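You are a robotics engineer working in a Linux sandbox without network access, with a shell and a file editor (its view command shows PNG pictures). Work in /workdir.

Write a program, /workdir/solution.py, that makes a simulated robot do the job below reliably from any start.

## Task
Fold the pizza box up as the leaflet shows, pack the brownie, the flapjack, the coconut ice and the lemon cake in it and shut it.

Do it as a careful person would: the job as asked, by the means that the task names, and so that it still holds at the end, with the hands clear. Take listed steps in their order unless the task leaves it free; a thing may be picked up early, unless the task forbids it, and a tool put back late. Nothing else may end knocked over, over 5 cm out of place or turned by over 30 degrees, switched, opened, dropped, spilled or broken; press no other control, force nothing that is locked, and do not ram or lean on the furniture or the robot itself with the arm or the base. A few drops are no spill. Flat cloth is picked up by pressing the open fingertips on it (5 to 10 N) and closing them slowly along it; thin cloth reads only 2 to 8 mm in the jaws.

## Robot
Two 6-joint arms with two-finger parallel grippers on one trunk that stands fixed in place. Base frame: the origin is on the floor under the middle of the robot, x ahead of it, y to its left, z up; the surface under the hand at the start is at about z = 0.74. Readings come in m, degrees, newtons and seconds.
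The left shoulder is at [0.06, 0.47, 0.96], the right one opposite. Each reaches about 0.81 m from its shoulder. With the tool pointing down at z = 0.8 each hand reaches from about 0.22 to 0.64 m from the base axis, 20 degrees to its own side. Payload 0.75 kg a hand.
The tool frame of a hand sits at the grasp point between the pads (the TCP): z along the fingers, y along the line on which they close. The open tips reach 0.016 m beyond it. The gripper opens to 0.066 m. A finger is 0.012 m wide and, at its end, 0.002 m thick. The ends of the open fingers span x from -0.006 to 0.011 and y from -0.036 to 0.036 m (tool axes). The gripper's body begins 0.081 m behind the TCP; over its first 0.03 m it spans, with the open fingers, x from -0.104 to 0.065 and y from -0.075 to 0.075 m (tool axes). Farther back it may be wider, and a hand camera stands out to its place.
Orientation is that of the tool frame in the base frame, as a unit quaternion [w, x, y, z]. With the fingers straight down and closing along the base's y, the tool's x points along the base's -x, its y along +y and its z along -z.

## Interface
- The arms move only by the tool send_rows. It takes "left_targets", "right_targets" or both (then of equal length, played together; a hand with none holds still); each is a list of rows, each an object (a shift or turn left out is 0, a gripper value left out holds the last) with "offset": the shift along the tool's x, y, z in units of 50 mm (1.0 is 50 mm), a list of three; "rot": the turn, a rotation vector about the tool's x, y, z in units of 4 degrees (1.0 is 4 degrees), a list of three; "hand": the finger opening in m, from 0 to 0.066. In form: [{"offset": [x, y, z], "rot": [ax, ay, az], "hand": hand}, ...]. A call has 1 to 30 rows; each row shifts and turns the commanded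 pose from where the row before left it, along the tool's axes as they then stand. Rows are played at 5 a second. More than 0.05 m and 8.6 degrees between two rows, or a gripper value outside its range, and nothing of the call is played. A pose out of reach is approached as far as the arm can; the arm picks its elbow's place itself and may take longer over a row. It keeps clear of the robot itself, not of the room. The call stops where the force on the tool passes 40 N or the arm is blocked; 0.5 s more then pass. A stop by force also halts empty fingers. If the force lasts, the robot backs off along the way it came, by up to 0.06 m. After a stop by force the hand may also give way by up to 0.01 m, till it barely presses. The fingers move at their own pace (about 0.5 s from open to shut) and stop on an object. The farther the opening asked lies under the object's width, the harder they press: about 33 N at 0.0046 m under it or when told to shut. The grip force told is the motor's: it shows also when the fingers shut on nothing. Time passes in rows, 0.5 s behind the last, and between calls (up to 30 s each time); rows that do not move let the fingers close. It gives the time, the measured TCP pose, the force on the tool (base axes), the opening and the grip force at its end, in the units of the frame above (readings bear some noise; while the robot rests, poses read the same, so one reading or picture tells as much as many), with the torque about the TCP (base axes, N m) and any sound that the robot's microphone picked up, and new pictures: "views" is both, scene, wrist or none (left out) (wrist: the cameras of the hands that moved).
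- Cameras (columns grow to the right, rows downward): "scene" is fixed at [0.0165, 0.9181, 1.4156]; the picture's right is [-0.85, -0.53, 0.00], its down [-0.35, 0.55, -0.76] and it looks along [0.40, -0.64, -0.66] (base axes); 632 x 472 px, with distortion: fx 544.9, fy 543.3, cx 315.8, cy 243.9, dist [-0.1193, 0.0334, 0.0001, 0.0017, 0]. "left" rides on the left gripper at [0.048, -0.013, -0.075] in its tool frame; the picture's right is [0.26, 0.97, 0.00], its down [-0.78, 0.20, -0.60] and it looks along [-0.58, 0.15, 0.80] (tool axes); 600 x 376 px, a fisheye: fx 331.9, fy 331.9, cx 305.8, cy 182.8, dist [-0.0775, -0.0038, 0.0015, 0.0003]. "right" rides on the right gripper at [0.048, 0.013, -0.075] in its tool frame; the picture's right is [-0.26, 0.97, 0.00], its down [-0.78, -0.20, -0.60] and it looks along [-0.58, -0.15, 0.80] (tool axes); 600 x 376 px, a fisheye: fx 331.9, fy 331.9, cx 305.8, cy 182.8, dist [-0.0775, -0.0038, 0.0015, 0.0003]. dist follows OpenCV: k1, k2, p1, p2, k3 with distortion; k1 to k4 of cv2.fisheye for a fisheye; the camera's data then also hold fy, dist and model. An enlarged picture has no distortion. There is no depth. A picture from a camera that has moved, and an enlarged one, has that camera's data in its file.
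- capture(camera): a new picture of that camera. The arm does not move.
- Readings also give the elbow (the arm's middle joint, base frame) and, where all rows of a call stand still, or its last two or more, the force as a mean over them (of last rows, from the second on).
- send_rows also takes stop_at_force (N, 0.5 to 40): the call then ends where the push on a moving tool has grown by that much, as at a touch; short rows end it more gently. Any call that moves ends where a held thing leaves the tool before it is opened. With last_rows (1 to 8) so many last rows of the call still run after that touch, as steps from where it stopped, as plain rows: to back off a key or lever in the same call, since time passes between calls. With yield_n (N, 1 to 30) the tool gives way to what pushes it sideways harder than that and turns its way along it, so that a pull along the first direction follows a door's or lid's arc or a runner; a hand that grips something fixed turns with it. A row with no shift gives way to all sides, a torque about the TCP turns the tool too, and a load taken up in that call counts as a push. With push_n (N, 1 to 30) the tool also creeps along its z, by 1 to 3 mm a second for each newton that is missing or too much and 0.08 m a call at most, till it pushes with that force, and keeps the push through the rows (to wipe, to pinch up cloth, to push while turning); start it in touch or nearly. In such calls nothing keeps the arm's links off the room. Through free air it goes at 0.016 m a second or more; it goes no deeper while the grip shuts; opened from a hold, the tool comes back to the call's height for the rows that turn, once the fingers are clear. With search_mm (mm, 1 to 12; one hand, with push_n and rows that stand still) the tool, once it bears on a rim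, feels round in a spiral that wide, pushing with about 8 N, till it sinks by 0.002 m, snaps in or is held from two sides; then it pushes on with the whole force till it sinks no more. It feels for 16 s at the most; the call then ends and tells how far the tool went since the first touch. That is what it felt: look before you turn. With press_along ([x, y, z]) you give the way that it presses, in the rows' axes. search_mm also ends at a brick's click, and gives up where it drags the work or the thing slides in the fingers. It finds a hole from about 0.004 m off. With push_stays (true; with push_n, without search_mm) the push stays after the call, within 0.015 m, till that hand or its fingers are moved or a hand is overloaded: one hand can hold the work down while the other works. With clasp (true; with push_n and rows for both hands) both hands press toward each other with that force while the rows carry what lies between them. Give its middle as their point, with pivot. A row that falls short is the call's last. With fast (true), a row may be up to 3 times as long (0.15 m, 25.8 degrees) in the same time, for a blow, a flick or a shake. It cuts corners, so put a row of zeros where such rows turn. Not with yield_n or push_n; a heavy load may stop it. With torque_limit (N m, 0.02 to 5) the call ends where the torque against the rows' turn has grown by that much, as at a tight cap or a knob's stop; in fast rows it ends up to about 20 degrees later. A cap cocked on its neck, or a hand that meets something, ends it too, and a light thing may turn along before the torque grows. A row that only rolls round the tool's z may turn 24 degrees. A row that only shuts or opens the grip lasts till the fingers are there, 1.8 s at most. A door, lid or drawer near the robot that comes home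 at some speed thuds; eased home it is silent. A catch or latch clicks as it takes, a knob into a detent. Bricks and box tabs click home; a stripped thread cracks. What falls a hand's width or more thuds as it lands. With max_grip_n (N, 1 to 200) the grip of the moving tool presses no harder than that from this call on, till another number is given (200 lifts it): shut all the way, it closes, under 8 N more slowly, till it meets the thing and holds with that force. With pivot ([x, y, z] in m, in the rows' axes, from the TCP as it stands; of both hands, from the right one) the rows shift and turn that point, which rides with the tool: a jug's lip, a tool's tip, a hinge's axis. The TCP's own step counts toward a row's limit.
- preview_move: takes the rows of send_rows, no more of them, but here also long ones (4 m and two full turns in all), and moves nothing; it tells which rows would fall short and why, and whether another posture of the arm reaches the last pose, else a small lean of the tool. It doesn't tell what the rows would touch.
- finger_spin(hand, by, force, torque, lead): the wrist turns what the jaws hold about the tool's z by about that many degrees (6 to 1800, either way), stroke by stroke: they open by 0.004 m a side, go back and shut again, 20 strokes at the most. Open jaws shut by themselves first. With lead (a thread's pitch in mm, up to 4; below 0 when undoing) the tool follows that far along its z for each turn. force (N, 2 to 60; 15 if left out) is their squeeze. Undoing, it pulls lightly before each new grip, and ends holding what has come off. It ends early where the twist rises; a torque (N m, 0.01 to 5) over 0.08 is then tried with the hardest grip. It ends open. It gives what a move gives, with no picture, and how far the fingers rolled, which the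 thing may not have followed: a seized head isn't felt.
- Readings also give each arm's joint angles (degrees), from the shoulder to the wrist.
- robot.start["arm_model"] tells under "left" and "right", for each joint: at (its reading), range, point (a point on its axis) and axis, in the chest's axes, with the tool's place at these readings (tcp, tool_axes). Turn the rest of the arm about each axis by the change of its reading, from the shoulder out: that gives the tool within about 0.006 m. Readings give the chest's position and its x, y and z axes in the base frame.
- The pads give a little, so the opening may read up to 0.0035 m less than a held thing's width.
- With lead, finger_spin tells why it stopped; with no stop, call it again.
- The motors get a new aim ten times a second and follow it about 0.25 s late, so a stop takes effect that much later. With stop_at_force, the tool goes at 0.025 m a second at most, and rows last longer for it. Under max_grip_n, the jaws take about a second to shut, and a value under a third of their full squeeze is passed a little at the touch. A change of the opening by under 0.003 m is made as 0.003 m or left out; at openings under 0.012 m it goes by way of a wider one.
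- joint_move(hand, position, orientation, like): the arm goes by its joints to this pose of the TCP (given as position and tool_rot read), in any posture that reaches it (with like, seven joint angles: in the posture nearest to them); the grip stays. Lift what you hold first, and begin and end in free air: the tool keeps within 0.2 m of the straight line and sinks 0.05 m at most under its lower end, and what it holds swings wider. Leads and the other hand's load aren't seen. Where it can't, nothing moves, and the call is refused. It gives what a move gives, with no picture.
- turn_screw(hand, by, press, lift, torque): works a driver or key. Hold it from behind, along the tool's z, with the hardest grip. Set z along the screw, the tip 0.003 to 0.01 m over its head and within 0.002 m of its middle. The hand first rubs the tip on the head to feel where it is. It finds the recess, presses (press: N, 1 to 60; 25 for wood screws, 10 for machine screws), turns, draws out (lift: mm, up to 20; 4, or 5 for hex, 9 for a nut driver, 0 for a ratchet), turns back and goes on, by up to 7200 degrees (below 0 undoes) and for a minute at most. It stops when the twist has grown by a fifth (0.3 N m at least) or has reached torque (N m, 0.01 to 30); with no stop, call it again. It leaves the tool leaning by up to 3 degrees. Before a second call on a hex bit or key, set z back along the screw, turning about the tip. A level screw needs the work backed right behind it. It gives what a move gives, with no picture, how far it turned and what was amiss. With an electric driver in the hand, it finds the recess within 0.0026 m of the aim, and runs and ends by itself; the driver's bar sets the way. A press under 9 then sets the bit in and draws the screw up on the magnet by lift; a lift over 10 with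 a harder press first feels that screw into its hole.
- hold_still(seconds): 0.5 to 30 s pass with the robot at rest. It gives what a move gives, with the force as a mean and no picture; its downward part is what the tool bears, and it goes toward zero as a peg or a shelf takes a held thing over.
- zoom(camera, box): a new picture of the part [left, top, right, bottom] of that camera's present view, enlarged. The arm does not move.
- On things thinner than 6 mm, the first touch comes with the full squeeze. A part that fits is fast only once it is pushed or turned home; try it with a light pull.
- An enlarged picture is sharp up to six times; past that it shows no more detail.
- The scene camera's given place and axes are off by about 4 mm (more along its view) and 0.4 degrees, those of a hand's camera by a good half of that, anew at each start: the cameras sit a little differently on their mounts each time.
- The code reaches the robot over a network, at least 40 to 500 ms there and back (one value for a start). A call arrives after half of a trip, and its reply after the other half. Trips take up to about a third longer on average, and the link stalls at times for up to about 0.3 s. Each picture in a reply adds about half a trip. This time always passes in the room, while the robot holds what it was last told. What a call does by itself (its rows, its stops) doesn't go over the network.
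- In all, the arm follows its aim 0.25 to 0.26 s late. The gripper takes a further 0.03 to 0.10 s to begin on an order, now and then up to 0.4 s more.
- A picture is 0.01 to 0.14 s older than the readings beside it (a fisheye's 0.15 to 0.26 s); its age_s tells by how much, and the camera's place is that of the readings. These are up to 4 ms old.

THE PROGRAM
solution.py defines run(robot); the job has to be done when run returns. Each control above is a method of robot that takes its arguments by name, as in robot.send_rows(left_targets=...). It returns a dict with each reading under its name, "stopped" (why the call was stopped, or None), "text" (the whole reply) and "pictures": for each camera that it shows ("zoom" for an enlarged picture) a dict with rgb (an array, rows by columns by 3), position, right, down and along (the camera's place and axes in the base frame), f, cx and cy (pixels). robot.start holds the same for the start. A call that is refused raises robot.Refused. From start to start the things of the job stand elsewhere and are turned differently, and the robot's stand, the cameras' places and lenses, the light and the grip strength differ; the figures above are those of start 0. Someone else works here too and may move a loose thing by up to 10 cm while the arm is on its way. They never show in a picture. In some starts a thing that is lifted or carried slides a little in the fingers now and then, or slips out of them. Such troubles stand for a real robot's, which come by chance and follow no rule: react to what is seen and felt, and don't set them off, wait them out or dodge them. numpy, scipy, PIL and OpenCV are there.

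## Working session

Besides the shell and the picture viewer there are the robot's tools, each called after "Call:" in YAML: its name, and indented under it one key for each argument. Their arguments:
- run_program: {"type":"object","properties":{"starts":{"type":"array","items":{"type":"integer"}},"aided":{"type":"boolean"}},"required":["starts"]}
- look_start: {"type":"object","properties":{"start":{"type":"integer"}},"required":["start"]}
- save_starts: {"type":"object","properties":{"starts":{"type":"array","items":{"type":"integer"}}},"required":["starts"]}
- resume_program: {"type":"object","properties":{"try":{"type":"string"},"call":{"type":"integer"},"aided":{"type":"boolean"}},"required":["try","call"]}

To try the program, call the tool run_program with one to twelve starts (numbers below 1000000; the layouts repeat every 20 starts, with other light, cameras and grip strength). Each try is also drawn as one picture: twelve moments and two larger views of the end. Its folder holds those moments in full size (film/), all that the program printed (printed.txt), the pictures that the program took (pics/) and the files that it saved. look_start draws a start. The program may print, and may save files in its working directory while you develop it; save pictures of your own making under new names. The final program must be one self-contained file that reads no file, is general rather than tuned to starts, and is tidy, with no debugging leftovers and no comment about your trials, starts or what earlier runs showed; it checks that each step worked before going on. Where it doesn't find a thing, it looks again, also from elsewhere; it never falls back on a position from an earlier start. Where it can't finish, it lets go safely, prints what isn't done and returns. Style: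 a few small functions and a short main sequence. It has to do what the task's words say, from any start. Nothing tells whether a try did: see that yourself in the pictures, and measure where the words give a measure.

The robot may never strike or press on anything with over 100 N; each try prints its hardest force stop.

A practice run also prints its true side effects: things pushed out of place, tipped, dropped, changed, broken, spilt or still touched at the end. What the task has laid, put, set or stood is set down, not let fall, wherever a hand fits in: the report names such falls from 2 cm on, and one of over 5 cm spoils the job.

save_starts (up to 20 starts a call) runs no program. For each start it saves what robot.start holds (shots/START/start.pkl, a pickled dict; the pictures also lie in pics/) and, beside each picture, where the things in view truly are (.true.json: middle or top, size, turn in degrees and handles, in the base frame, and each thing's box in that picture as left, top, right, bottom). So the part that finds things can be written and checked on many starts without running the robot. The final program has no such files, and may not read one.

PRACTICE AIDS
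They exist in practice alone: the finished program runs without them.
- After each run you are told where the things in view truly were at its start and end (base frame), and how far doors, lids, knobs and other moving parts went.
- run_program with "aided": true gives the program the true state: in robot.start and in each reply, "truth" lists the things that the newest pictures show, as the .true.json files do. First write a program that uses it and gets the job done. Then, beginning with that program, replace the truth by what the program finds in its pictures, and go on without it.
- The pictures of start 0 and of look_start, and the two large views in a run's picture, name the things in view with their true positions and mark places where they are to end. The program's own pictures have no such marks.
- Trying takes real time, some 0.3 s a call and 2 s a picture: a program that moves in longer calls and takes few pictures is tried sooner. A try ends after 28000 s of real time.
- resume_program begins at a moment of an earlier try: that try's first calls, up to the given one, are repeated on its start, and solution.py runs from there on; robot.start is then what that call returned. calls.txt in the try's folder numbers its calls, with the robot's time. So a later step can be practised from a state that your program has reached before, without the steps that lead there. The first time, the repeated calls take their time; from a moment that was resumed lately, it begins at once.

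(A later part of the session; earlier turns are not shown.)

Call:
run_program:
  starts: [180,182,183,184,186,187,188,190,191,193,194,196]
  aided: true

```text
start 180: the program ran to its end; ended at 1235 s after 669 calls; force stops 1, the hardest at 44 N; side effects: none; picture: runs/074_start180/film.png
truly, at the start (base frame, m): pizza box middle [0.404, 0.283, 0.741], turned -12.0 degrees; brownie middle [0.478, -0.174, 0.759], turned -91.0 degrees; pizza box inside top [0.404, 0.285, 0.743], turned -12.0 degrees; flapjack middle [0.479, -0.088, 0.759], turned -89.0 degrees; coconut ice middle [0.378, -0.174, 0.759], turned -87.0 degrees; lemon cake middle [0.379, -0.088, 0.759], turned -90.0 degrees; pizza box front wall middle [0.38, 0.169, 0.741], turned to -0.0 degrees (shut 90.0, open 0.0); pizza box wall top middle [0.374, 0.14, 0.741], turned to -0.0 degrees (shut 90.0, open 0.0); pizza box inner wall middle [0.368, 0.112, 0.741], turned to 0.0 degrees (shut 90.0, open 0.0); pizza box left front ear middle [0.27, 0.191, 0.741], turned to -0.0 degrees (shut 90.0, open 0.0); pizza box right front ear middle [0.49, 0.146, 0.741], turned to -0.0 degrees (shut 90.0, open 0.0); pizza box left side middle [0.294, 0.306, 0.741], turned to 0.0 degrees (shut 90.0, open 0.0); pizza box right side middle [0.514, 0.261, 0.741], turned to 0.0 degrees (shut 90.0, open 0.0); pizza box back wall middle [0.428, 0.398, 0.741], turned to -0.0 degrees (shut 90.0, open 0.0); square cake slab middle [0.428, -0.131, 0.744], turned -90.0 degrees; pizza box left back ear middle [0.318, 0.42, 0.741], turned to 0.0 degrees (shut 90.0, open 0.0)
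truly, at the end (base frame, m): pizza box middle [0.327, 0.201, 0.742], turned 33.0 degrees; brownie middle [0.478, -0.174, 0.759], turned -91.0 degrees; pizza box inside top [0.326, 0.202, 0.743], turned 33.0 degrees; flapjack middle [0.479, -0.088, 0.759], turned -89.0 degrees; coconut ice middle [0.378, -0.174, 0.759], turned -87.0 degrees; lemon cake middle [0.379, -0.088, 0.759], turned -90.0 degrees; pizza box right back ear middle [0.33, 0.304, 0.768], turned to 97.8 degrees (shut 90.0, open 0.0); pizza box right lid wing middle [0.287, 0.452, 0.742], turned to 0.1 degrees (shut 90.0, open 0.0); pizza box lid middle [0.203, 0.394, 0.741], turned to 0.1 degrees (shut 90.0, open 0.0); pizza box back wall middle [0.263, 0.299, 0.742], turned to -0.2 degrees (shut 90.0, open 0.0); pizza box left back ear middle [0.232, 0.24, 0.768], turned to 97.0 degrees (shut 90.0, open 0.0); pizza box lid flap middle [0.144, 0.484, 0.742], turned to 0.0 degrees (shut 90.0, open 0.0); pizza box right side middle [0.4, 0.248, 0.767], turned to 88.8 degrees (shut 90.0, open 0.0); pizza box left lid wing middle [0.115, 0.341, 0.742], turned to 0.1 degrees (shut 90.0, open 0.0); feeding bottle middle [0.49, -0.63, 0.793], turned -90.0 degrees; pizza box left side middle [0.254, 0.154, 0.767], turned to 88.8 degrees (shut 90.0, open 0.0)
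truly, parts that move: pizza box front wall turns from 90 (shut) to 0 (open) degrees: -0 at the start, -1 to 92.4 on the way, 89.6 at the end; pizza box wall top turns from 90 (shut) to 0 (open) degrees: -0 at the start, -0.3 to 80.1 on the way, 78.2 at the end; pizza box inner wall turns from 90 (shut) to 0 (open) degrees: 0 at the start, -0.4 to 146 on the way, 100.8 at the end; pizza box left front ear turns from 90 (shut) to 0 (open) degrees: -0 at the start, -3.2 to 142 on the way, 89.6 at the end; pizza box right front ear turns from 90 (shut) to 0 (open) degrees: -0 at the start, -10.2 to 141 on the way, 89.6 at the end; pizza box left side turns from 90 (shut) to 0 (open) degrees: 0 at the start, 0 to 128.6 on the way, 88.8 at the end; pizza box right side turns from 90 (shut) to 0 (open) degrees: 0 at the start, 0 to 139.5 on the way, 88.8 at the end; pizza box back wall turns from 90 (shut) to 0 (open) degrees: -0 at the start, -1.2 to 0.4 on the way, -0.2 at the end

start 182: the program ran to its end; ended at 1054 s after 613 calls; force stops 0; side effects: none; picture: runs/074_start182/film.png
truly, at the start (base frame, m): pizza box middle [0.401, 0.159, 0.742], turned -8.0 degrees; brownie middle [0.351, -0.092, 0.759], turned 58.0 degrees; pizza box inside top [0.401, 0.161, 0.743], turned -8.0 degrees; flapjack middle [0.306, -0.165, 0.759], turned 60.0 degrees; coconut ice middle [0.436, -0.144, 0.759], turned 62.0 degrees; lemon cake middle [0.391, -0.218, 0.759], turned 59.0 degrees; square cake slab middle [0.371, -0.155, 0.744], turned 58.0 degrees; pizza box left side middle [0.29, 0.174, 0.742], turned to -0.0 degrees (shut 90.0, open 0.0); pizza box left front ear middle [0.274, 0.058, 0.742], turned to 0.0 degrees (shut 90.0,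 open 0.0); pizza box front wall middle [0.386, 0.043, 0.742], turned to -0.0 degrees (shut 90.0, open 0.0); pizza box wall top middle [0.382, 0.014, 0.742], turned to -0.0 degrees (shut 90.0, open 0.0); pizza box inner wall middle [0.378, -0.014, 0.742], turned to 0.0 degrees (shut 90.0, open 0.0); pizza box left back ear middle [0.306, 0.29, 0.742], turned to 0.0 degrees (shut 90.0, open 0.0); pizza box back wall middle [0.417, 0.276, 0.742], turned to 0.0 degrees (shut 90.0, open 0.0); pizza box right side middle [0.512, 0.144, 0.742], turned to 0.0 degrees (shut 90.0, open 0.0); pizza box right front ear middle [0.497, 0.028, 0.742], turned to 0.0 degrees (shut 90.0, open 0.0)
truly, at the end (base frame, m): pizza box middle [0.32, 0.18, 0.741], turned 34.0 degrees; brownie middle [0.351, -0.092, 0.759], turned 58.0 degrees; pizza box inside top [0.319, 0.181, 0.743], turned 34.0 degrees; flapjack middle [0.306, -0.165, 0.759], turned 60.0 degrees; coconut ice middle [0.436, -0.144, 0.759], turned 62.0 degrees; lemon cake middle [0.391, -0.218, 0.759], turned 59.0 degrees; pizza box right lid wing middle [0.274, 0.43, 0.742], turned to 0.3 degrees (shut 90.0, open 0.0); pizza box right back ear middle [0.321, 0.283, 0.768], turned to 96.9 degrees (shut 90.0, open 0.0); pizza box lid middle [0.191, 0.37, 0.742], turned to -0.0 degrees (shut 90.0, open 0.0); pizza box back wall middle [0.254, 0.277, 0.742], turned to 0.0 degrees (shut 90.0, open 0.0); pizza box lid flap middle [0.131, 0.459, 0.741], turned to 0.0 degrees (shut 90.0, open 0.0); pizza box left back ear middle [0.224, 0.217, 0.768], turned to 97.0 degrees (shut 90.0, open 0.0); pizza box right side middle [0.392, 0.229, 0.767], turned to 88.8 degrees (shut 90.0, open 0.0); square cake slab middle [0.371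, -0.155, 0.744], turned 58.0 degrees; feeding bottle middle [0.44, -0.68, 0.793], turned -90.0 degrees; pizza box left side middle [0.248, 0.131, 0.767], turned to 88.8 degrees (shut 90.0, open 0.0)
truly, parts that move: pizza box left side turns from 90 (shut) to 0 (open) degrees: -0 at the start, -0 to 137 on the way, 88.8 at the end; pizza box left front ear turns from 90 (shut) to 0 (open) degrees: 0 at the start, -4.9 to 141.7 on the way, 89.6 at the end; pizza box front wall turns from 90 (shut) to 0 (open) degrees: -0 at the start, -1.5 to 95.2 on the way, 89.6 at the end; pizza box wall top turns from 90 (shut) to 0 (open) degrees: -0 at the start, -0.2 to 79.7 on the way, 78.1 at the end; pizza box inner wall turns from 90 (shut) to 0 (open) degrees: 0 at the start, -0.2 to 144.9 on the way, 100.9 at the end; pizza box left back ear turns from 90 (shut) to 0 (open) degrees: 0 at the start, -4.9 to 162.9 on the way, 97 at the end; pizza box back wall turns from 90 (shut) to 0 (open) degrees: 0 at the start, -1 to 0.8 on the way, 0 at the end; pizza box right side turns from 90 (shut) to 0 (open) degrees: 0 at the start, 0 to 132.1 on the way, 88.8 at the end

start 183: the program ran to its end; ended at 1015 s after 604 calls; force stops 2, the hardest at 40 N; side effects: none; picture: runs/074_start183/film.png
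truly, at the start (base frame, m): pizza box middle [0.483, 0.297, 0.741], turned 21.0 degrees; brownie middle [0.426, -0.059, 0.759], turned 72.0 degrees; pizza box inside top [0.482, 0.298, 0.743], turned 21.0 degrees; flapjack middle [0.399, -0.14, 0.759], turned 73.0 degrees; coconut ice middle [0.521, -0.089, 0.759], turned 76.0 degrees; lemon cake middle [0.495, -0.171, 0.759], turned 72.0 degrees; pizza box left front ear middle [0.419, 0.147, 0.741], turned to -0.0 degrees (shut 90.0, open 0.0); pizza box left side middle [0.378, 0.257, 0.741], turned to 0.0 degrees (shut 90.0, open 0.0); pizza box front wall middle [0.524, 0.187, 0.741], turned to -0.0 degrees (shut 90.0, open 0.0); square cake slab middle [0.46, -0.115, 0.744], turned 72.0 degrees; pizza box wall top middle [0.534, 0.16, 0.741], turned to -0.0 degrees (shut 90.0, open 0.0); pizza box left back ear middle [0.337, 0.367, 0.741], turned to 0.0 degrees (shut 90.0, open 0.0); pizza box inner wall middle [0.544, 0.133, 0.741], turned to 0.0 degrees (shut 90.0, open 0.0); pizza box back wall middle [0.442, 0.407, 0.741], turned to -0.0 degrees (shut 90.0, open 0.0); pizza box right front ear middle [0.629, 0.226, 0.741], turned to -0.0 degrees (shut 90.0, open 0.0); pizza box right side middle [0.588, 0.336, 0.741], turned to 0.0 degrees (shut 90.0, open 0.0)
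truly, at the end (base frame, m): pizza box middle [0.352, 0.192, 0.742], turned 18.0 degrees; brownie middle [0.426, -0.059, 0.759], turned 72.0 degrees; pizza box inside top [0.351, 0.194, 0.743], turned 18.0 degrees; flapjack middle [0.399, -0.14, 0.759], turned 73.0 degrees; coconut ice middle [0.521, -0.089, 0.759], turned 76.0 degrees; lemon cake middle [0.495, -0.171, 0.759], turned 72.0 degrees; pizza box lid middle [0.28, 0.41, 0.741], turned to 0.1 degrees (shut 90.0, open 0.0); pizza box right lid wing middle [0.375, 0.445, 0.742], turned to 0.1 degrees (shut 90.0, open 0.0); pizza box right back ear middle [0.381, 0.291, 0.768], turned to 97.2 degrees (shut 90.0, open 0.0); pizza box left back ear middle [0.269, 0.254, 0.768], turned to 97.1 degrees (shut 90.0, open 0.0); pizza box left lid wing middle [0.182, 0.381, 0.742], turned to 0.1 degrees (shut 90.0, open 0.0); pizza box lid flap middle [0.246, 0.512, 0.742], turned to 0.0 degrees (shut 90.0, open 0.0); pizza box back wall middle [0.315, 0.304, 0.742], turned to -0.1 degrees (shut 90.0, open 0.0); pizza box right side middle [0.434, 0.22, 0.767], turned to 88.8 degrees (shut 90.0, open 0.0); pizza box left side middle [0.269, 0.165, 0.767], turned to 88.8 degrees (shut 90.0, open 0.0); feeding bottle middle [0.54, -0.58, 0.793], turned -90.0 degrees
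truly, parts that move: pizza box left front ear turns from 90 (shut) to 0 (open) degrees: -0 at the start, -9.2 to 142.1 on the way, 89.6 at the end; pizza box left side turns from 90 (shut) to 0 (open) degrees: 0 at the start, 0 to 139 on the way, 88.8 at the end; pizza box front wall turns from 90 (shut) to 0 (open) degrees: -0 at the start, -1.2 to 95 on the way, 89.6 at the end; pizza box wall top turns from 90 (shut) to 0 (open) degrees: -0 at the start, -0.3 to 79.5 on the way, 77.6 at the end; pizza box left back ear turns from 90 (shut) to 0 (open) degrees: 0 at the start, -9.2 to 163.4 on the way, 97.1 at the end; pizza box inner wall turns from 90 (shut) to 0 (open) degrees: 0 at the start, -0.3 to 144.9 on the way, 101.4 at the end; pizza box back wall turns from 90 (shut) to 0 (open) degrees: -0 at the start, -0.7 to 0.5 on the way, -0.1 at the end; pizza box right front ear turns from 90 (shut) to 0 (open) degrees: -0 at the start, -3.6 to 138.9 on the way, 89.6 at the end

start 184: the program ran to its end; ended at 932 s after 575 calls; force stops 0; side effects: none; picture: runs/074_start184/film.png
truly, at the start (base frame, m): pizza box middle [0.412, 0.158, 0.741], turned -8.0 degrees; brownie middle [0.534, -0.253, 0.759], turned -173.0 degrees; pizza box inside top [0.412, 0.159, 0.743], turned -8.0 degrees; flapjack middle [0.619, -0.243, 0.759], turned -172.0 degrees; coconut ice middle [0.522, -0.154, 0.759], turned -170.0 degrees; lemon cake middle [0.607, -0.143, 0.759], turned -173.0 degrees; pizza box left front ear middle [0.284, 0.057, 0.741], turned to -0.0 degrees (shut 90.0, open 0.0); pizza box front wall middle [0.395, 0.041, 0.741], turned to -0.0 degrees (shut 90.0, open 0.0); pizza box wall top middle [0.391, 0.013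, 0.741], turned to -0.0 degrees (shut 90.0, open 0.0); pizza box left side middle [0.301, 0.174, 0.741], turned to 0.0 degrees (shut 90.0, open 0.0); pizza box inner wall middle [0.387, -0.015, 0.741], turned to 0.0 degrees (shut 90.0, open 0.0); square cake slab middle [0.57, -0.198, 0.744], turned -173.0 degrees; pizza box right front ear middle [0.506, 0.025, 0.741], turned to -0.0 degrees (shut 90.0, open 0.0); pizza box right side middle [0.523, 0.141, 0.741], turned to 0.0 degrees (shut 90.0, open 0.0); pizza box left back ear middle [0.318, 0.289, 0.741], turned to 0.0 degrees (shut 90.0, open 0.0); pizza box back wall middle [0.429, 0.274, 0.741], turned to -0.0 degrees (shut 90.0, open 0.0)
truly, at the end (base frame, m): pizza box middle [0.348, 0.183, 0.742], turned 21.0 degrees; brownie middle [0.534, -0.253, 0.759], turned -173.0 degrees; pizza box inside top [0.347, 0.185, 0.743], turned 21.0 degrees; flapjack middle [0.619, -0.243, 0.759], turned -172.0 degrees; pizza box lid middle [0.266, 0.398, 0.741], turned to 0.1 degrees (shut 90.0, open 0.0); pizza box right lid wing middle [0.36, 0.437, 0.742], turned to 0.1 degrees (shut 90.0, open 0.0); pizza box lid flap middle [0.228, 0.498, 0.742], turned to 0.1 degrees (shut 90.0, open 0.0); pizza box right back ear middle [0.372, 0.283, 0.768], turned to 97.0 degrees (shut 90.0, open 0.0); pizza box left lid wing middle [0.17, 0.364, 0.742], turned to 0.1 degrees (shut 90.0, open 0.0); pizza box left back ear middle [0.263, 0.242, 0.768], turned to 96.8 degrees (shut 90.0, open 0.0); pizza box back wall middle [0.306, 0.293, 0.742], turned to -0.1 degrees (shut 90.0, open 0.0); pizza box right side middle [0.429, 0.214, 0.767], turned to 88.9 degrees (shut 90.0, open 0.0); pizza box left side middle [0.266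, 0.152, 0.767], turned to 88.8 degrees (shut 90.0, open 0.0); pizza box wall top middle [0.379, 0.101, 0.793], turned to 79.2 degrees (shut 90.0, open 0.0); square cake slab middle [0.57, -0.198, 0.744], turned -173.0 degrees; pizza box inner wall middle [0.378, 0.104, 0.769], turned to 99.8 degrees (shut 90.0, open 0.0)
truly, parts that move: pizza box left front ear turns from 90 (shut) to 0 (open) degrees: -0 at the start, -6.9 to 141.5 on the way, 89.6 at the end; pizza box front wall turns from 90 (shut) to 0 (open) degrees: -0 at the start, -1.9 to 90.5 on the way, 89.5 at the end; pizza box wall top turns from 90 (shut) to 0 (open) degrees: -0 at the start, -1.1 to 80.9 on the way, 79.2 at the end; pizza box left side turns from 90 (shut) to 0 (open) degrees: 0 at the start, 0 to 138 on the way, 88.8 at the end; pizza box inner wall turns from 90 (shut) to 0 (open) degrees: 0 at the start, -0.6 to 146.8 on the way, 99.8 at the end; pizza box right front ear turns from 90 (shut) to 0 (open) degrees: -0 at the start, -2.5 to 140.2 on the way, 89.6 at the end; pizza box right side turns from 90 (shut) to 0 (open) degrees: 0 at the start, 0 to 135 on the way, 88.9 at the end; pizza box left back ear turns from 90 (shut) to 0 (open) degrees: 0 at the start, -6.9 to 163.1 on the way, 96.8 at the end

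start 186: the program ran to its end; ended at 1001 s after 596 calls; force stops 0; side effects: none; picture: runs/074_start186/film.png
truly, at the start (base frame, m): pizza box middle [0.29, 0.121, 0.741], turned -19.0 degrees; brownie middle [0.414, -0.094, 0.759], turned 24.0 degrees; pizza box inside top [0.29, 0.122, 0.743], turned -19.0 degrees; flapjack middle [0.336, -0.13, 0.759], turned 26.0 degrees; coconut ice middle [0.456, -0.185, 0.759], turned 28.0 degrees; lemon cake middle [0.378, -0.221, 0.759], turned 25.0 degrees; pizza box right side middle [0.396, 0.085, 0.741], turned to 0.0 degrees (shut 90.0, open 0.0); pizza box right front ear middle [0.358, -0.026, 0.741], turned to -0.0 degrees (shut 90.0, open 0.0); pizza box front wall middle [0.252, 0.01, 0.741], turned to -0.0 degrees (shut 90.0, open 0.0); square cake slab middle [0.396, -0.157, 0.744], turned 25.0 degrees; pizza box right back ear middle [0.433, 0.196, 0.741], turned to 0.0 degrees (shut 90.0, open 0.0); pizza box back wall middle [0.327, 0.232, 0.741], turned to -0.0 degrees (shut 90.0, open 0.0); pizza box wall top middle [0.243, -0.018, 0.741], turned to -0.0 degrees (shut 90.0, open 0.0); pizza box left side middle [0.183, 0.156, 0.741], turned to 0.0 degrees (shut 90.0, open 0.0); pizza box inner wall middle [0.234, -0.045, 0.741], turned to 0.0 degrees (shut 90.0, open 0.0); pizza box left front ear middle [0.146, 0.045, 0.741], turned to -0.0 degrees (shut 90.0, open 0.0)
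truly, at the end (base frame, m): pizza box middle [0.316, 0.185, 0.741], turned 35.0 degrees; brownie middle [0.414, -0.094, 0.759], turned 24.0 degrees; pizza box inside top [0.315, 0.186, 0.743], turned 35.0 degrees; flapjack middle [0.336, -0.13, 0.759], turned 26.0 degrees; coconut ice middle [0.456, -0.185, 0.759], turned 28.0 degrees; lemon cake middle [0.378, -0.221, 0.759], turned 25.0 degrees; pizza box right lid wing middle [0.264, 0.434, 0.742], turned to 0.1 degrees (shut 90.0, open 0.0); pizza box right back ear middle [0.315, 0.288, 0.768], turned to 97.1 degrees (shut 90.0, open 0.0); pizza box lid middle [0.183, 0.372, 0.741], turned to -0.0 degrees (shut 90.0, open 0.0); pizza box back wall middle [0.248, 0.281, 0.741], turned to 0.0 degrees (shut 90.0, open 0.0); pizza box left back ear middle [0.219, 0.22, 0.768], turned to 97.2 degrees (shut 90.0, open 0.0); pizza box right side middle [0.387, 0.235, 0.767], turned to 88.9 degrees (shut 90.0, open 0.0); pizza box lid flap middle [0.121, 0.459, 0.742], turned to 0.0 degrees (shut 90.0, open 0.0); square cake slab middle [0.396, -0.157, 0.744], turned 25.0 degrees; feeding bottle middle [0.44, -0.68, 0.793], turned -90.0 degrees; pizza box left side middle [0.245, 0.135, 0.767], turned to 88.9 degrees (shut 90.0, open 0.0)
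truly, parts that move: pizza box right side turns from 90 (shut) to 0 (open) degrees: 0 at the start, 0 to 135.3 on the way, 88.9 at the end; pizza box right front ear turns from 90 (shut) to 0 (open) degrees: -0 at the start, -3.6 to 140.1 on the way, 89.6 at the end; pizza box front wall turns from 90 (shut) to 0 (open) degrees: -0 at the start, -2.1 to 95.4 on the way, 89.6 at the end; pizza box right back ear turns from 90 (shut) to 0 (open) degrees: 0 at the start, -1.9 to 163.9 on the way, 97.1 at the end; pizza box back wall turns from 90 (shut) to 0 (open) degrees: -0 at the start, -0.6 to 0.8 on the way, 0 at the end; pizza box wall top turns from 90 (shut) to 0 (open) degrees: -0 at the start, -0.2 to 80.8 on the way, 79 at the end; pizza box left side turns from 90 (shut) to 0 (open) degrees: 0 at the start, 0 to 138.9 on the way, 88.9 at the end; pizza box inner wall turns from 90 (shut) to 0 (open) degrees: 0 at the start, -0.1 to 155.7 on the way, 100.1 at the end

start 187: the program ran to its end; ended at 1160 s after 663 calls; force stops 0; side effects: none; picture: runs/074_start187/film.png
truly, at the start (base frame, m): pizza box middle [0.321, 0.216, 0.741], turned 16.0 degrees; brownie middle [0.452, -0.176, 0.759], turned 170.0 degrees; pizza box inside top [0.321, 0.218, 0.743], turned 16.0 degrees; flapjack middle [0.537, -0.19, 0.759], turned 172.0 degrees; coconut ice middle [0.468, -0.077, 0.759], turned 174.0 degrees; lemon cake middle [0.553, -0.091, 0.759], turned 171.0 degrees; pizza box front wall middle [0.354, 0.104, 0.741], turned to -0.0 degrees (shut 90.0, open 0.0); square cake slab middle [0.503, -0.134, 0.744], turned 171.0 degrees; pizza box wall top middle [0.362, 0.076, 0.741], turned to -0.0 degrees (shut 90.0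, open 0.0); pizza box inner wall middle [0.37, 0.049, 0.741], turned to 0.0 degrees (shut 90.0, open 0.0); pizza box left front ear middle [0.247, 0.072, 0.741], turned to -0.0 degrees (shut 90.0, open 0.0); pizza box left side middle [0.214, 0.185, 0.741], turned to 0.0 degrees (shut 90.0, open 0.0); pizza box right front ear middle [0.462, 0.135, 0.741], turned to -0.0 degrees (shut 90.0, open 0.0); pizza box right side middle [0.429, 0.248, 0.741], turned to 0.0 degrees (shut 90.0, open 0.0); pizza box back wall middle [0.289, 0.329, 0.741], turned to -0.0 degrees (shut 90.0, open 0.0); pizza box left back ear middle [0.181, 0.297, 0.741], turned to 0.0 degrees (shut 90.0, open 0.0)
truly, at the end (base frame, m): pizza box middle [0.308, 0.183, 0.742], turned 33.0 degrees; brownie middle [0.452, -0.176, 0.759], turned 170.0 degrees; pizza box inside top [0.307, 0.184, 0.743], turned 33.0 degrees; flapjack middle [0.537, -0.19, 0.759], turned 172.0 degrees; coconut ice middle [0.468, -0.077, 0.759], turned 174.0 degrees; lemon cake middle [0.553, -0.091, 0.759], turned 171.0 degrees; pizza box right lid wing middle [0.265, 0.433, 0.742], turned to 0.1 degrees (shut 90.0, open 0.0); pizza box right back ear middle [0.31, 0.286, 0.768], turned to 96.8 degrees (shut 90.0, open 0.0); pizza box lid middle [0.182, 0.374, 0.741], turned to 0.1 degrees (shut 90.0, open 0.0); pizza box back wall middle [0.243, 0.281, 0.742], turned to -0.2 degrees (shut 90.0, open 0.0); pizza box left back ear middle [0.212, 0.221, 0.768], turned to 96.5 degrees (shut 90.0, open 0.0); pizza box right side middle [0.381, 0.23, 0.767], turned to 88.8 degrees (shut 90.0, open 0.0); feeding bottle middle [0.44, -0.68, 0.793], turned -90.0 degrees; pizza box left side middle [0.235, 0.135, 0.767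], turned to 88.8 degrees (shut 90.0, open 0.0); pizza box wall top middle [0.357, 0.109, 0.793], turned to 77.9 degrees (shut 90.0, open 0.0); leaflet middle [0.6, 0.313, 0.873], turned -93.0 degrees
truly, parts that move: pizza box front wall turns from 90 (shut) to 0 (open) degrees: -0 at the start, -3.2 to 90.6 on the way, 89.6 at the end; pizza box wall top turns from 90 (shut) to 0 (open) degrees: -0 at the start, -0.5 to 79.9 on the way, 77.9 at the end; pizza box inner wall turns from 90 (shut) to 0 (open) degrees: 0 at the start, -0.4 to 149.3 on the way, 101.1 at the end; pizza box left front ear turns from 90 (shut) to 0 (open) degrees: -0 at the start, -5.4 to 141.1 on the way, 89.6 at the end; pizza box left side turns from 90 (shut) to 0 (open) degrees: 0 at the start, 0 to 137.2 on the way, 88.8 at the end; pizza box right front ear turns from 90 (shut) to 0 (open) degrees: -0 at the start, -8.9 to 141.2 on the way, 89.6 at the end; pizza box right side turns from 90 (shut) to 0 (open) degrees: 0 at the start, 0 to 138.9 on the way, 88.8 at the end; pizza box back wall turns from 90 (shut) to 0 (open) degrees: -0 at the start, -1.1 to 0.4 on the way, -0.2 at the end

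start 188: the program ran to its end; ended at 964 s after 556 calls; force stops 0; side effects: none; picture: runs/074_start188/film.png
truly, at the start (base frame, m): pizza box middle [0.421, 0.142, 0.741], turned 13.0 degrees; brownie middle [0.452, -0.242, 0.759], turned 157.0 degrees; pizza box inside top [0.421, 0.144, 0.743], turned 13.0 degrees; flapjack middle [0.531, -0.275, 0.759], turned 158.0 degrees; coconut ice middle [0.49, -0.15, 0.759], turned 161.0 degrees; lemon cake middle [0.57, -0.183, 0.759], turned 157.0 degrees; pizza box left side middle [0.312, 0.116, 0.741], turned to 0.0 degrees (shut 90.0, open 0.0); pizza box left front ear middle [0.339, 0.002, 0.741], turned to -0.0 degrees (shut 90.0, open 0.0); square cake slab middle [0.511, -0.212, 0.744], turned 157.0 degrees; pizza box front wall middle [0.448, 0.028, 0.741], turned to -0.0 degrees (shut 90.0, open 0.0); pizza box wall top middle [0.454, 0.0, 0.741], turned to -0.0 degrees (shut 90.0, open 0.0); pizza box inner wall middle [0.461, -0.028, 0.741], turned to 0.0 degrees (shut 90.0, open 0.0); pizza box left back ear middle [0.286, 0.23, 0.741], turned to 0.0 degrees (shut 90.0, open 0.0); pizza box back wall middle [0.395, 0.256, 0.741], turned to -0.0 degrees (shut 90.0, open 0.0); pizza box right side middle [0.531, 0.167, 0.741], turned to 0.0 degrees (shut 90.0, open 0.0); pizza box right front ear middle [0.557, 0.053, 0.741], turned to -0.0 degrees (shut 90.0, open 0.0)
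truly, at the end (base frame, m): pizza box middle [0.359, 0.189, 0.742], turned 16.0 degrees; pizza box inside top [0.358, 0.19, 0.743], turned 16.0 degrees; flapjack middle [0.531, -0.275, 0.759], turned 158.0 degrees; coconut ice middle [0.49, -0.15, 0.759], turned 161.0 degrees; pizza box lid middle [0.295, 0.409, 0.741], turned to 0.0 degrees (shut 90.0, open 0.0); pizza box left lid wing middle [0.196, 0.384, 0.742], turned to 0.1 degrees (shut 90.0, open 0.0); pizza box lid flap middle [0.265, 0.512, 0.742], turned to 0.0 degrees (shut 90.0, open 0.0); pizza box left back ear middle [0.279, 0.254, 0.768], turned to 96.9 degrees (shut 90.0, open 0.0); pizza box right lid wing middle [0.392, 0.441, 0.742], turned to 0.1 degrees (shut 90.0, open 0.0); pizza box right back ear middle [0.391, 0.287, 0.768], turned to 96.9 degrees (shut 90.0, open 0.0); pizza box back wall middle [0.326, 0.301, 0.742], turned to -0.1 degrees (shut 90.0, open 0.0); pizza box left side middle [0.275, 0.164, 0.767], turned to 88.8 degrees (shut 90.0, open 0.0); pizza box right side middle [0.442, 0.213, 0.767], turned to 88.8 degrees (shut 90.0, open 0.0); square cake slab middle [0.511, -0.212, 0.744], turned 157.0 degrees; pizza box wall top middle [0.384, 0.104, 0.793], turned to 78.3 degrees (shut 90.0, open 0.0); pizza box inner wall middle [0.383, 0.107, 0.769], turned to 100.7 degrees (shut 90.0, open 0.0)
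truly, parts that move: pizza box left side turns from 90 (shut) to 0 (open) degrees: 0 at the start, 0 to 138.2 on the way, 88.8 at the end; pizza box left front ear turns from 90 (shut) to 0 (open) degrees: -0 at the start, -7.4 to 142.3 on the way, 89.6 at the end; pizza box front wall turns from 90 (shut) to 0 (open) degrees: -0 at the start, -1.9 to 90.6 on the way, 89.6 at the end; pizza box wall top turns from 90 (shut) to 0 (open) degrees: -0 at the start, -0.2 to 80 on the way, 78.3 at the end; pizza box inner wall turns from 90 (shut) to 0 (open) degrees: 0 at the start, -0.4 to 150.1 on the way, 100.7 at the end; pizza box left back ear turns from 90 (shut) to 0 (open) degrees: 0 at the start, -7.4 to 163.3 on the way, 96.9 at the end; pizza box back wall turns from 90 (shut) to 0 (open) degrees: -0 at the start, -0.7 to 0.3 on the way, -0.1 at the end; pizza box right side turns from 90 (shut) to 0 (open) degrees: 0 at the start, 0 to 135.2 on the way, 88.8 at the end

start 190: the program ran to its end; ended at 1030 s after 627 calls; force stops 0; side effects: none; picture: runs/074_start190/film.png
truly, at the start (base frame, m): pizza box middle [0.377, 0.117, 0.741], turned 21.0 degrees; brownie middle [0.372, -0.147, 0.759], turned 108.0 degrees; pizza box inside top [0.376, 0.118, 0.743], turned 21.0 degrees; flapjack middle [0.4, -0.228, 0.759], turned 110.0 degrees; coconut ice middle [0.467, -0.115, 0.759], turned 112.0 degrees; lemon cake middle [0.495, -0.197, 0.759], turned 109.0 degrees; pizza box left side middle [0.273, 0.076, 0.741], turned to 0.0 degrees (shut 90.0, open 0.0); pizza box back wall middle [0.335, 0.226, 0.741], turned to -0.0 degrees (shut 90.0, open 0.0); pizza box left back ear middle [0.23, 0.185, 0.741], turned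 to 0.0 degrees (shut 90.0, open 0.0); pizza box front wall middle [0.42, 0.007, 0.741], turned to -0.0 degrees (shut 90.0, open 0.0); pizza box right side middle [0.482, 0.157, 0.741], turned to 0.0 degrees (shut 90.0, open 0.0); pizza box left front ear middle [0.315, -0.034, 0.741], turned to -0.0 degrees (shut 90.0, open 0.0); pizza box right back ear middle [0.439, 0.266, 0.741], turned to 0.0 degrees (shut 90.0, open 0.0); pizza box wall top middle [0.43, -0.02, 0.741], turned to -0.0 degrees (shut 90.0, open 0.0); pizza box lid middle [0.294, 0.33, 0.741], turned to 0.0 degrees (shut 90.0, open 0.0); pizza box inner wall middle [0.44, -0.046, 0.741], turned to 0.0 degrees (shut 90.0, open 0.0)
truly, at the end (base frame, m): pizza box middle [0.351, 0.184, 0.742], turned 32.0 degrees; brownie middle [0.372, -0.147, 0.759], turned 108.0 degrees; pizza box inside top [0.351, 0.186, 0.743], turned 32.0 degrees; flapjack middle [0.4, -0.228, 0.759], turned 110.0 degrees; coconut ice middle [0.467, -0.115, 0.759], turned 112.0 degrees; lemon cake middle [0.495, -0.197, 0.759], turned 109.0 degrees; pizza box right lid wing middle [0.313, 0.435, 0.742], turned to 0.1 degrees (shut 90.0, open 0.0); pizza box lid middle [0.229, 0.378, 0.741], turned to 0.0 degrees (shut 90.0, open 0.0); pizza box right back ear middle [0.355, 0.287, 0.768], turned to 96.7 degrees (shut 90.0, open 0.0); pizza box lid flap middle [0.171, 0.469, 0.742], turned to 0.0 degrees (shut 90.0, open 0.0); pizza box back wall middle [0.289, 0.283, 0.741], turned to -0.0 degrees (shut 90.0, open 0.0); pizza box left back ear middle [0.256, 0.225, 0.768], turned to 96.8 degrees (shut 90.0, open 0.0); pizza box left lid wing middle [0.141, 0.326, 0.742], turned to 0.2 degrees (shut 90.0, open 0.0); pizza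 box right side middle [0.425, 0.231, 0.767], turned to 88.9 degrees (shut 90.0, open 0.0); square cake slab middle [0.434, -0.172, 0.744], turned 108.0 degrees; feeding bottle middle [0.44, -0.68, 0.793], turned -90.0 degrees
truly, parts that move: pizza box left side turns from 90 (shut) to 0 (open) degrees: 0 at the start, 0 to 138.1 on the way, 88.9 at the end; pizza box back wall turns from 90 (shut) to 0 (open) degrees: -0 at the start, -0.7 to 0.2 on the way, -0 at the end; pizza box left back ear turns from 90 (shut) to 0 (open) degrees: 0 at the start, -7.1 to 163.2 on the way, 96.8 at the end; pizza box front wall turns from 90 (shut) to 0 (open) degrees: -0 at the start, -2.1 to 94.9 on the way, 89.6 at the end; pizza box right side turns from 90 (shut) to 0 (open) degrees: 0 at the start, 0 to 140.3 on the way, 88.9 at the end; pizza box left front ear turns from 90 (shut) to 0 (open) degrees: -0 at the start, -7.2 to 140.7 on the way, 89.6 at the end; pizza box right back ear turns from 90 (shut) to 0 (open) degrees: 0 at the start, -11.9 to 162.9 on the way, 96.7 at the end; pizza box wall top turns from 90 (shut) to 0 (open) degrees: -0 at the start, -0.3 to 80.7 on the way, 78.7 at the end

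start 191: the program ran to its end; ended at 981 s after 634 calls; force stops 1, the hardest at 40 N; side effects: none; picture: runs/074_start191/film.png
truly, at the start (base frame, m): pizza box middle [0.268, 0.173, 0.741], turned 6.0 degrees; brownie middle [0.41, -0.233, 0.759], turned -35.0 degrees; pizza box inside top [0.268, 0.174, 0.743], turned 6.0 degrees; flapjack middle [0.34, -0.184, 0.759], turned -34.0 degrees; coconut ice middle [0.353, -0.315, 0.759], turned -31.0 degrees; lemon cake middle [0.283, -0.266, 0.759], turned -35.0 degrees; square cake slab middle [0.347, -0.25, 0.744], turned -35.0 degrees; pizza box wall top middle [0.282, 0.027, 0.741], turned to -0.0 degrees (shut 90.0, open 0.0); pizza box front wall middle [0.279, 0.056, 0.741], turned to -0.0 degrees (shut 90.0, open 0.0); pizza box inner wall middle [0.285, -0.001, 0.741], turned to -0.0 degrees (shut 90.0, open 0.0); pizza box right front ear middle [0.391, 0.067, 0.741], turned to -0.0 degrees (shut 90.0, open 0.0); pizza box left front ear middle [0.168, 0.045, 0.741], turned to -0.0 degrees (shut 90.0, open 0.0); pizza box right side middle [0.38, 0.184, 0.741], turned to 0.0 degrees (shut 90.0, open 0.0); pizza box left side middle [0.156, 0.162, 0.741], turned to 0.0 degrees (shut 90.0, open 0.0); loaf tin middle [0.755, -0.275, 0.775], turned -94.0 degrees; pizza box back wall middle [0.257, 0.289, 0.741], turned to -0.0 degrees (shut 90.0, open 0.0)
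truly, at the end (base frame, m): pizza box middle [0.332, 0.171, 0.742], turned 36.0 degrees; brownie middle [0.41, -0.233, 0.759], turned -35.0 degrees; pizza box inside top [0.331, 0.172, 0.743], turned 36.0 degrees; flapjack middle [0.34, -0.184, 0.759], turned -34.0 degrees; coconut ice middle [0.353, -0.315, 0.759], turned -31.0 degrees; lemon cake middle [0.283, -0.266, 0.759], turned -35.0 degrees; square cake slab middle [0.347, -0.25, 0.744], turned -35.0 degrees; pizza box right lid wing middle [0.276, 0.418, 0.742], turned to 0.1 degrees (shut 90.0, open 0.0); pizza box right back ear middle [0.329, 0.273, 0.768], turned to 97.4 degrees (shut 90.0, open 0.0); pizza box lid middle [0.196, 0.355, 0.741], turned to 0.1 degrees (shut 90.0, open 0.0); pizza box back wall middle [0.262, 0.265, 0.742], turned to -0.2 degrees (shut 90.0, open 0.0); pizza box lid flap middle [0.132, 0.442, 0.742], turned to 0.0 degrees (shut 90.0, open 0.0); pizza box left back ear middle [0.234, 0.204, 0.768], turned to 96.5 degrees (shut 90.0, open 0.0); pizza box right side middle [0.402, 0.222, 0.767], turned to 88.8 degrees (shut 90.0, open 0.0); pizza box left lid wing middle [0.112, 0.298, 0.742], turned to 0.4 degrees (shut 90.0, open 0.0); pizza box left side middle [0.262, 0.119, 0.767], turned to 88.8 degrees (shut 90.0, open 0.0)
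truly, parts that move: pizza box wall top turns from 90 (shut) to 0 (open) degrees: -0 at the start, -0.4 to 79.9 on the way, 78 at the end; pizza box front wall turns from 90 (shut) to 0 (open) degrees: -0 at the start, -1.6 to 90.5 on the way, 89.6 at the end; pizza box inner wall turns from 90 (shut) to 0 (open) degrees: -0 at the start, -0.3 to 146.9 on the way, 101 at the end; pizza box right front ear turns from 90 (shut) to 0 (open) degrees: -0 at the start, -2.3 to 140.5 on the way, 89.6 at the end; pizza box left front ear turns from 90 (shut) to 0 (open) degrees: -0 at the start, -1.8 to 142.3 on the way, 89.6 at the end; pizza box right side turns from 90 (shut) to 0 (open) degrees: 0 at the start, 0 to 135.6 on the way, 88.8 at the end; pizza box left side turns from 90 (shut) to 0 (open) degrees: 0 at the start, 0 to 132.9 on the way, 88.8 at the end; pizza box back wall turns from 90 (shut) to 0 (open) degrees: -0 at the start, -0.9 to 1 on the way, -0.2 at the end

start 193: the program ran to its end; ended at 975 s after 578 calls; force stops 1, the hardest at 41 N; side effects: none; picture: runs/074_start193/film.png
truly, at the start (base frame, m): pizza box middle [0.369, 0.204, 0.741], turned -5.0 degrees; brownie middle [0.419, -0.168, 0.759], turned -9.0 degrees; pizza box inside top [0.369, 0.206, 0.743], turned -5.0 degrees; flapjack middle [0.334, -0.155, 0.759], turned -8.0 degrees; coconut ice middle [0.403, -0.267, 0.759], turned -6.0 degrees; lemon cake middle [0.318, -0.253, 0.759], turned -9.0 degrees; pizza box front wall middle [0.359, 0.087, 0.741], turned to -0.0 degrees (shut 90.0, open 0.0); pizza box wall top middle [0.357, 0.058, 0.741], turned to -0.0 degrees (shut 90.0, open 0.0); square cake slab middle [0.369, -0.211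, 0.744], turned -9.0 degrees; pizza box left front ear middle [0.247, 0.097, 0.741], turned to -0.0 degrees (shut 90.0, open 0.0); pizza box inner wall middle [0.354, 0.03, 0.741], turned to 0.0 degrees (shut 90.0, open 0.0); pizza box left side middle [0.257, 0.214, 0.741], turned to 0.0 degrees (shut 90.0, open 0.0); pizza box right front ear middle [0.471, 0.077, 0.741], turned to -0.0 degrees (shut 90.0, open 0.0); pizza box right side middle [0.481, 0.194, 0.741], turned to 0.0 degrees (shut 90.0, open 0.0); pizza box back wall middle [0.379, 0.321, 0.741], turned to -0.0 degrees (shut 90.0, open 0.0); pizza box left back ear middle [0.268, 0.33, 0.741], turned to 0.0 degrees (shut 90.0, open 0.0)
truly, at the end (base frame, m): pizza box middle [0.348, 0.178, 0.742], turned 24.0 degrees; brownie middle [0.419, -0.168, 0.759], turned -9.0 degrees; pizza box inside top [0.347, 0.18, 0.743], turned 24.0 degrees; flapjack middle [0.334, -0.155, 0.759], turned -8.0 degrees; coconut ice middle [0.403, -0.267, 0.759], turned -6.0 degrees; lemon cake middle [0.318, -0.253, 0.759], turned -9.0 degrees; pizza box lid middle [0.254, 0.388, 0.741], turned to 0.1 degrees (shut 90.0, open 0.0); pizza box right lid wing middle [0.345, 0.432, 0.742], turned to 0.1 degrees (shut 90.0, open 0.0); pizza box right back ear middle [0.367, 0.28, 0.768], turned to 97.0 degrees (shut 90.0, open 0.0); pizza box lid flap middle [0.21, 0.486, 0.742], turned to 0.0 degrees (shut 90.0, open 0.0); pizza box back wall middle [0.3, 0.285, 0.742], turned to -0.2 degrees (shut 90.0, open 0.0); pizza box left back ear middle [0.26, 0.231, 0.768], turned to 97.6 degrees (shut 90.0, open 0.0); square cake slab middle [0.369, -0.211, 0.744], turned -9.0 degrees; pizza box left lid wing middle [0.159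, 0.349, 0.742], turned to 0.1 degrees (shut 90.0, open 0.0); pizza box right side middle [0.427, 0.214, 0.767], turned to 88.8 degrees (shut 90.0, open 0.0); pizza box left side middle [0.268, 0.143, 0.767], turned to 88.8 degrees (shut 90.0, open 0.0)
truly, parts that move: pizza box front wall turns from 90 (shut) to 0 (open) degrees: -0 at the start, -1.3 to 90.6 on the way, 89.6 at the end; pizza box wall top turns from 90 (shut) to 0 (open) degrees: -0 at the start, -0.3 to 79.7 on the way, 78 at the end; pizza box left front ear turns from 90 (shut) to 0 (open) degrees: -0 at the start, -6.6 to 141.7 on the way, 89.6 at the end; pizza box inner wall turns from 90 (shut) to 0 (open) degrees: 0 at the start, -0.5 to 153.4 on the way, 101.1 at the end; pizza box left side turns from 90 (shut) to 0 (open) degrees: 0 at the start, 0 to 137.8 on the way, 88.8 at the end; pizza box right front ear turns from 90 (shut) to 0 (open) degrees: -0 at the start, -17.4 to 141.1 on the way, 89.6 at the end; pizza box right side turns from 90 (shut) to 0 (open) degrees: 0 at the start, 0 to 142.5 on the way, 88.8 at the end; pizza box back wall turns from 90 (shut) to 0 (open) degrees: -0 at the start, -0.9 to 0.2 on the way, -0.2 at the end

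start 194: the program ran to its end; ended at 1146 s after 621 calls; force stops 0; side effects: none; picture: runs/074_start194/film.png
truly, at the start (base frame, m): pizza box middle [0.38, 0.279, 0.741], turned 8.0 degrees; brownie middle [0.574, -0.059, 0.759], turned -20.0 degrees; pizza box inside top [0.38, 0.281, 0.743], turned 8.0 degrees; flapjack middle [0.493, -0.029, 0.759], turned -19.0 degrees; coconut ice middle [0.54, -0.153, 0.759], turned -16.0 degrees; lemon cake middle [0.459, -0.123, 0.759], turned -20.0 degrees; square cake slab middle [0.516, -0.091, 0.744], turned -20.0 degrees; pizza box inner wall middle [0.405, 0.106, 0.741], turned to 0.0 degrees (shut 90.0, open 0.0); pizza box left side middle [0.269, 0.263, 0.741], turned to 0.0 degrees (shut 90.0, open 0.0); pizza box front wall middle [0.397, 0.163, 0.741], turned to -0.0 degrees (shut 90.0, open 0.0); pizza box wall top middle [0.401, 0.135, 0.741], turned to -0.0 degrees (shut 90.0, open 0.0); pizza box left front ear middle [0.286, 0.147, 0.741], turned to -0.0 degrees (shut 90.0, open 0.0); pizza box back wall middle [0.364, 0.395, 0.741], turned to -0.0 degrees (shut 90.0, open 0.0); pizza box left back ear middle [0.253, 0.379, 0.741], turned to 0.0 degrees (shut 90.0, open 0.0); pizza box right side middle [0.491, 0.295, 0.741], turned to 0.0 degrees (shut 90.0, open 0.0); pizza box right front ear middle [0.508, 0.179, 0.741], turned to -0.0 degrees (shut 90.0, open 0.0)
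truly, at the end (base frame, m): pizza box middle [0.333, 0.192, 0.742], turned 24.0 degrees; brownie middle [0.574, -0.059, 0.759], turned -20.0 degrees; pizza box inside top [0.332, 0.194, 0.743], turned 24.0 degrees; flapjack middle [0.493, -0.029, 0.759], turned -19.0 degrees; coconut ice middle [0.54, -0.153, 0.759], turned -16.0 degrees; lemon cake middle [0.459, -0.123, 0.759], turned -20.0 degrees; pizza box lid middle [0.239, 0.401, 0.741], turned to 0.1 degrees (shut 90.0, open 0.0); pizza box right lid wing middle [0.33, 0.446, 0.742], turned to 0.2 degrees (shut 90.0, open 0.0); pizza box right back ear middle [0.352, 0.293, 0.768], turned to 96.9 degrees (shut 90.0, open 0.0); pizza box back wall middle [0.285, 0.299, 0.742], turned to -0.1 degrees (shut 90.0, open 0.0); pizza box left back ear middle [0.245, 0.245, 0.768], turned to 97.2 degrees (shut 90.0, open 0.0); pizza box lid flap middle [0.194, 0.499, 0.742], turned to 0.0 degrees (shut 90.0, open 0.0); pizza box left lid wing middle [0.144, 0.362, 0.742], turned to 0.2 degrees (shut 90.0, open 0.0); pizza box right side middle [0.412, 0.228, 0.767], turned to 88.8 degrees (shut 90.0, open 0.0); feeding bottle middle [0.49, -0.63, 0.793], turned -90.0 degrees; pizza box left side middle [0.254, 0.156, 0.767], turned to 88.8 degrees (shut 90.0, open 0.0)
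truly, parts that move: pizza box inner wall turns from 90 (shut) to 0 (open) degrees: 0 at the start, -0.3 to 154.6 on the way, 101.4 at the end; pizza box left side turns from 90 (shut) to 0 (open) degrees: 0 at the start, 0 to 133.5 on the way, 88.8 at the end; pizza box front wall turns from 90 (shut) to 0 (open) degrees: -0 at the start, -2.4 to 94.1 on the way, 89.6 at the end; pizza box wall top turns from 90 (shut) to 0 (open) degrees: -0 at the start, -0.2 to 79.6 on the way, 77.6 at the end; pizza box left front ear turns from 90 (shut) to 0 (open) degrees: -0 at the start, -2.8 to 141.5 on the way, 89.6 at the end; pizza box back wall turns from 90 (shut) to 0 (open) degrees: -0 at the start, -1.1 to 0.7 on the way, -0.1 at the end; pizza box left back ear turns from 90 (shut) to 0 (open) degrees: 0 at the start, -0.3 to 163.6 on the way, 97.2 at the end; pizza box right side turns from 90 (shut) to 0 (open) degrees: 0 at the start, 0 to 135 on the way, 88.8 at the end

start 196: the program ran to its end; ended at 1048 s after 575 calls; force stops 0; side effects: none; picture: runs/074_start196/film.png
truly, at the start (base frame, m): pizza box middle [0.255, 0.065, 0.741], turned -6.0 degrees; brownie middle [0.355, -0.319, 0.759], turned -131.0 degrees; pizza box inside top [0.255, 0.067, 0.743], turned -6.0 degrees; flapjack middle [0.411, -0.254, 0.759], turned -130.0 degrees; coconut ice middle [0.279, -0.254, 0.759], turned -127.0 degrees; lemon cake middle [0.336, -0.188, 0.759], turned -131.0 degrees; pizza box front wall middle [0.242, -0.051, 0.741], turned to -0.0 degrees (shut 90.0, open 0.0); pizza box wall top middle [0.239, -0.08, 0.741], turned to -0.0 degrees (shut 90.0, open 0.0); pizza box right front ear middle [0.354, -0.063, 0.741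], turned to -0.0 degrees (shut 90.0, open 0.0); pizza box inner wall middle [0.236, -0.108, 0.741], turned to 0.0 degrees (shut 90.0, open 0.0); pizza box right side middle [0.366, 0.053, 0.741], turned to 0.0 degrees (shut 90.0, open 0.0); square cake slab middle [0.345, -0.254, 0.744], turned -131.0 degrees; pizza box left side middle [0.143, 0.078, 0.741], turned to -0.0 degrees (shut 90.0, open 0.0); pizza box back wall middle [0.267, 0.182, 0.741], turned to -0.0 degrees (shut 90.0, open 0.0); pizza box right back ear middle [0.379, 0.169, 0.741], turned to 0.0 degrees (shut 90.0, open 0.0); pizza box left back ear middle [0.156, 0.194, 0.741], turned to 0.0 degrees (shut 90.0, open 0.0)
truly, at the end (base frame, m): pizza box middle [0.326, 0.168, 0.741], turned 33.0 degrees; brownie middle [0.355, -0.319, 0.759], turned -131.0 degrees; pizza box inside top [0.325, 0.17, 0.743], turned 33.0 degrees; flapjack middle [0.411, -0.254, 0.759], turned -130.0 degrees; coconut ice middle [0.279, -0.254, 0.759], turned -127.0 degrees; lemon cake middle [0.336, -0.188, 0.759], turned -131.0 degrees; square cake slab middle [0.345, -0.254, 0.744], turned -131.0 degrees; pizza box right lid wing middle [0.285, 0.419, 0.742], turned to 0.1 degrees (shut 90.0, open 0.0); pizza box right back ear middle [0.329, 0.271, 0.768], turned to 97.0 degrees (shut 90.0, open 0.0); pizza box lid middle [0.201, 0.361, 0.741], turned to -0.0 degrees (shut 90.0, open 0.0); pizza box lid flap middle [0.143, 0.451, 0.742], turned to 0.0 degrees (shut 90.0, open 0.0); pizza box back wall middle [0.262, 0.267, 0.741], turned to 0.0 degrees (shut 90.0, open 0.0); pizza box left back ear middle [0.231, 0.208, 0.768], turned to 97.0 degrees (shut 90.0, open 0.0); pizza box right side middle [0.399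, 0.216, 0.767], turned to 88.8 degrees (shut 90.0, open 0.0); pizza box left lid wing middle [0.114, 0.308, 0.742], turned to 0.1 degrees (shut 90.0, open 0.0); pizza box left side middle [0.253, 0.121, 0.767], turned to 88.8 degrees (shut 90.0, open 0.0)
truly, parts that move: pizza box front wall turns from 90 (shut) to 0 (open) degrees: -0 at the start, -2.3 to 93.4 on the way, 89.6 at the end; pizza box wall top turns from 90 (shut) to 0 (open) degrees: -0 at the start, -0.2 to 79.6 on the way, 77.9 at the end; pizza box right front ear turns from 90 (shut) to 0 (open) degrees: -0 at the start, -23.2 to 141.5 on the way, 89.6 at the end; pizza box inner wall turns from 90 (shut) to 0 (open) degrees: 0 at the start, -0.1 to 145.8 on the way, 101.1 at the end; pizza box right side turns from 90 (shut) to 0 (open) degrees: 0 at the start, 0 to 144.5 on the way, 88.8 at the end; pizza box left side turns from 90 (shut) to 0 (open) degrees: -0 at the start, -0.2 to 137.9 on the way, 88.8 at the end; pizza box back wall turns from 90 (shut) to 0 (open) degrees: -0 at the start, -0.7 to 0.4 on the way, 0 at the end; pizza box right back ear turns from 90 (shut) to 0 (open) degrees: 0 at the start, -23.2 to 162.9 on the way, 97 at the end
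```

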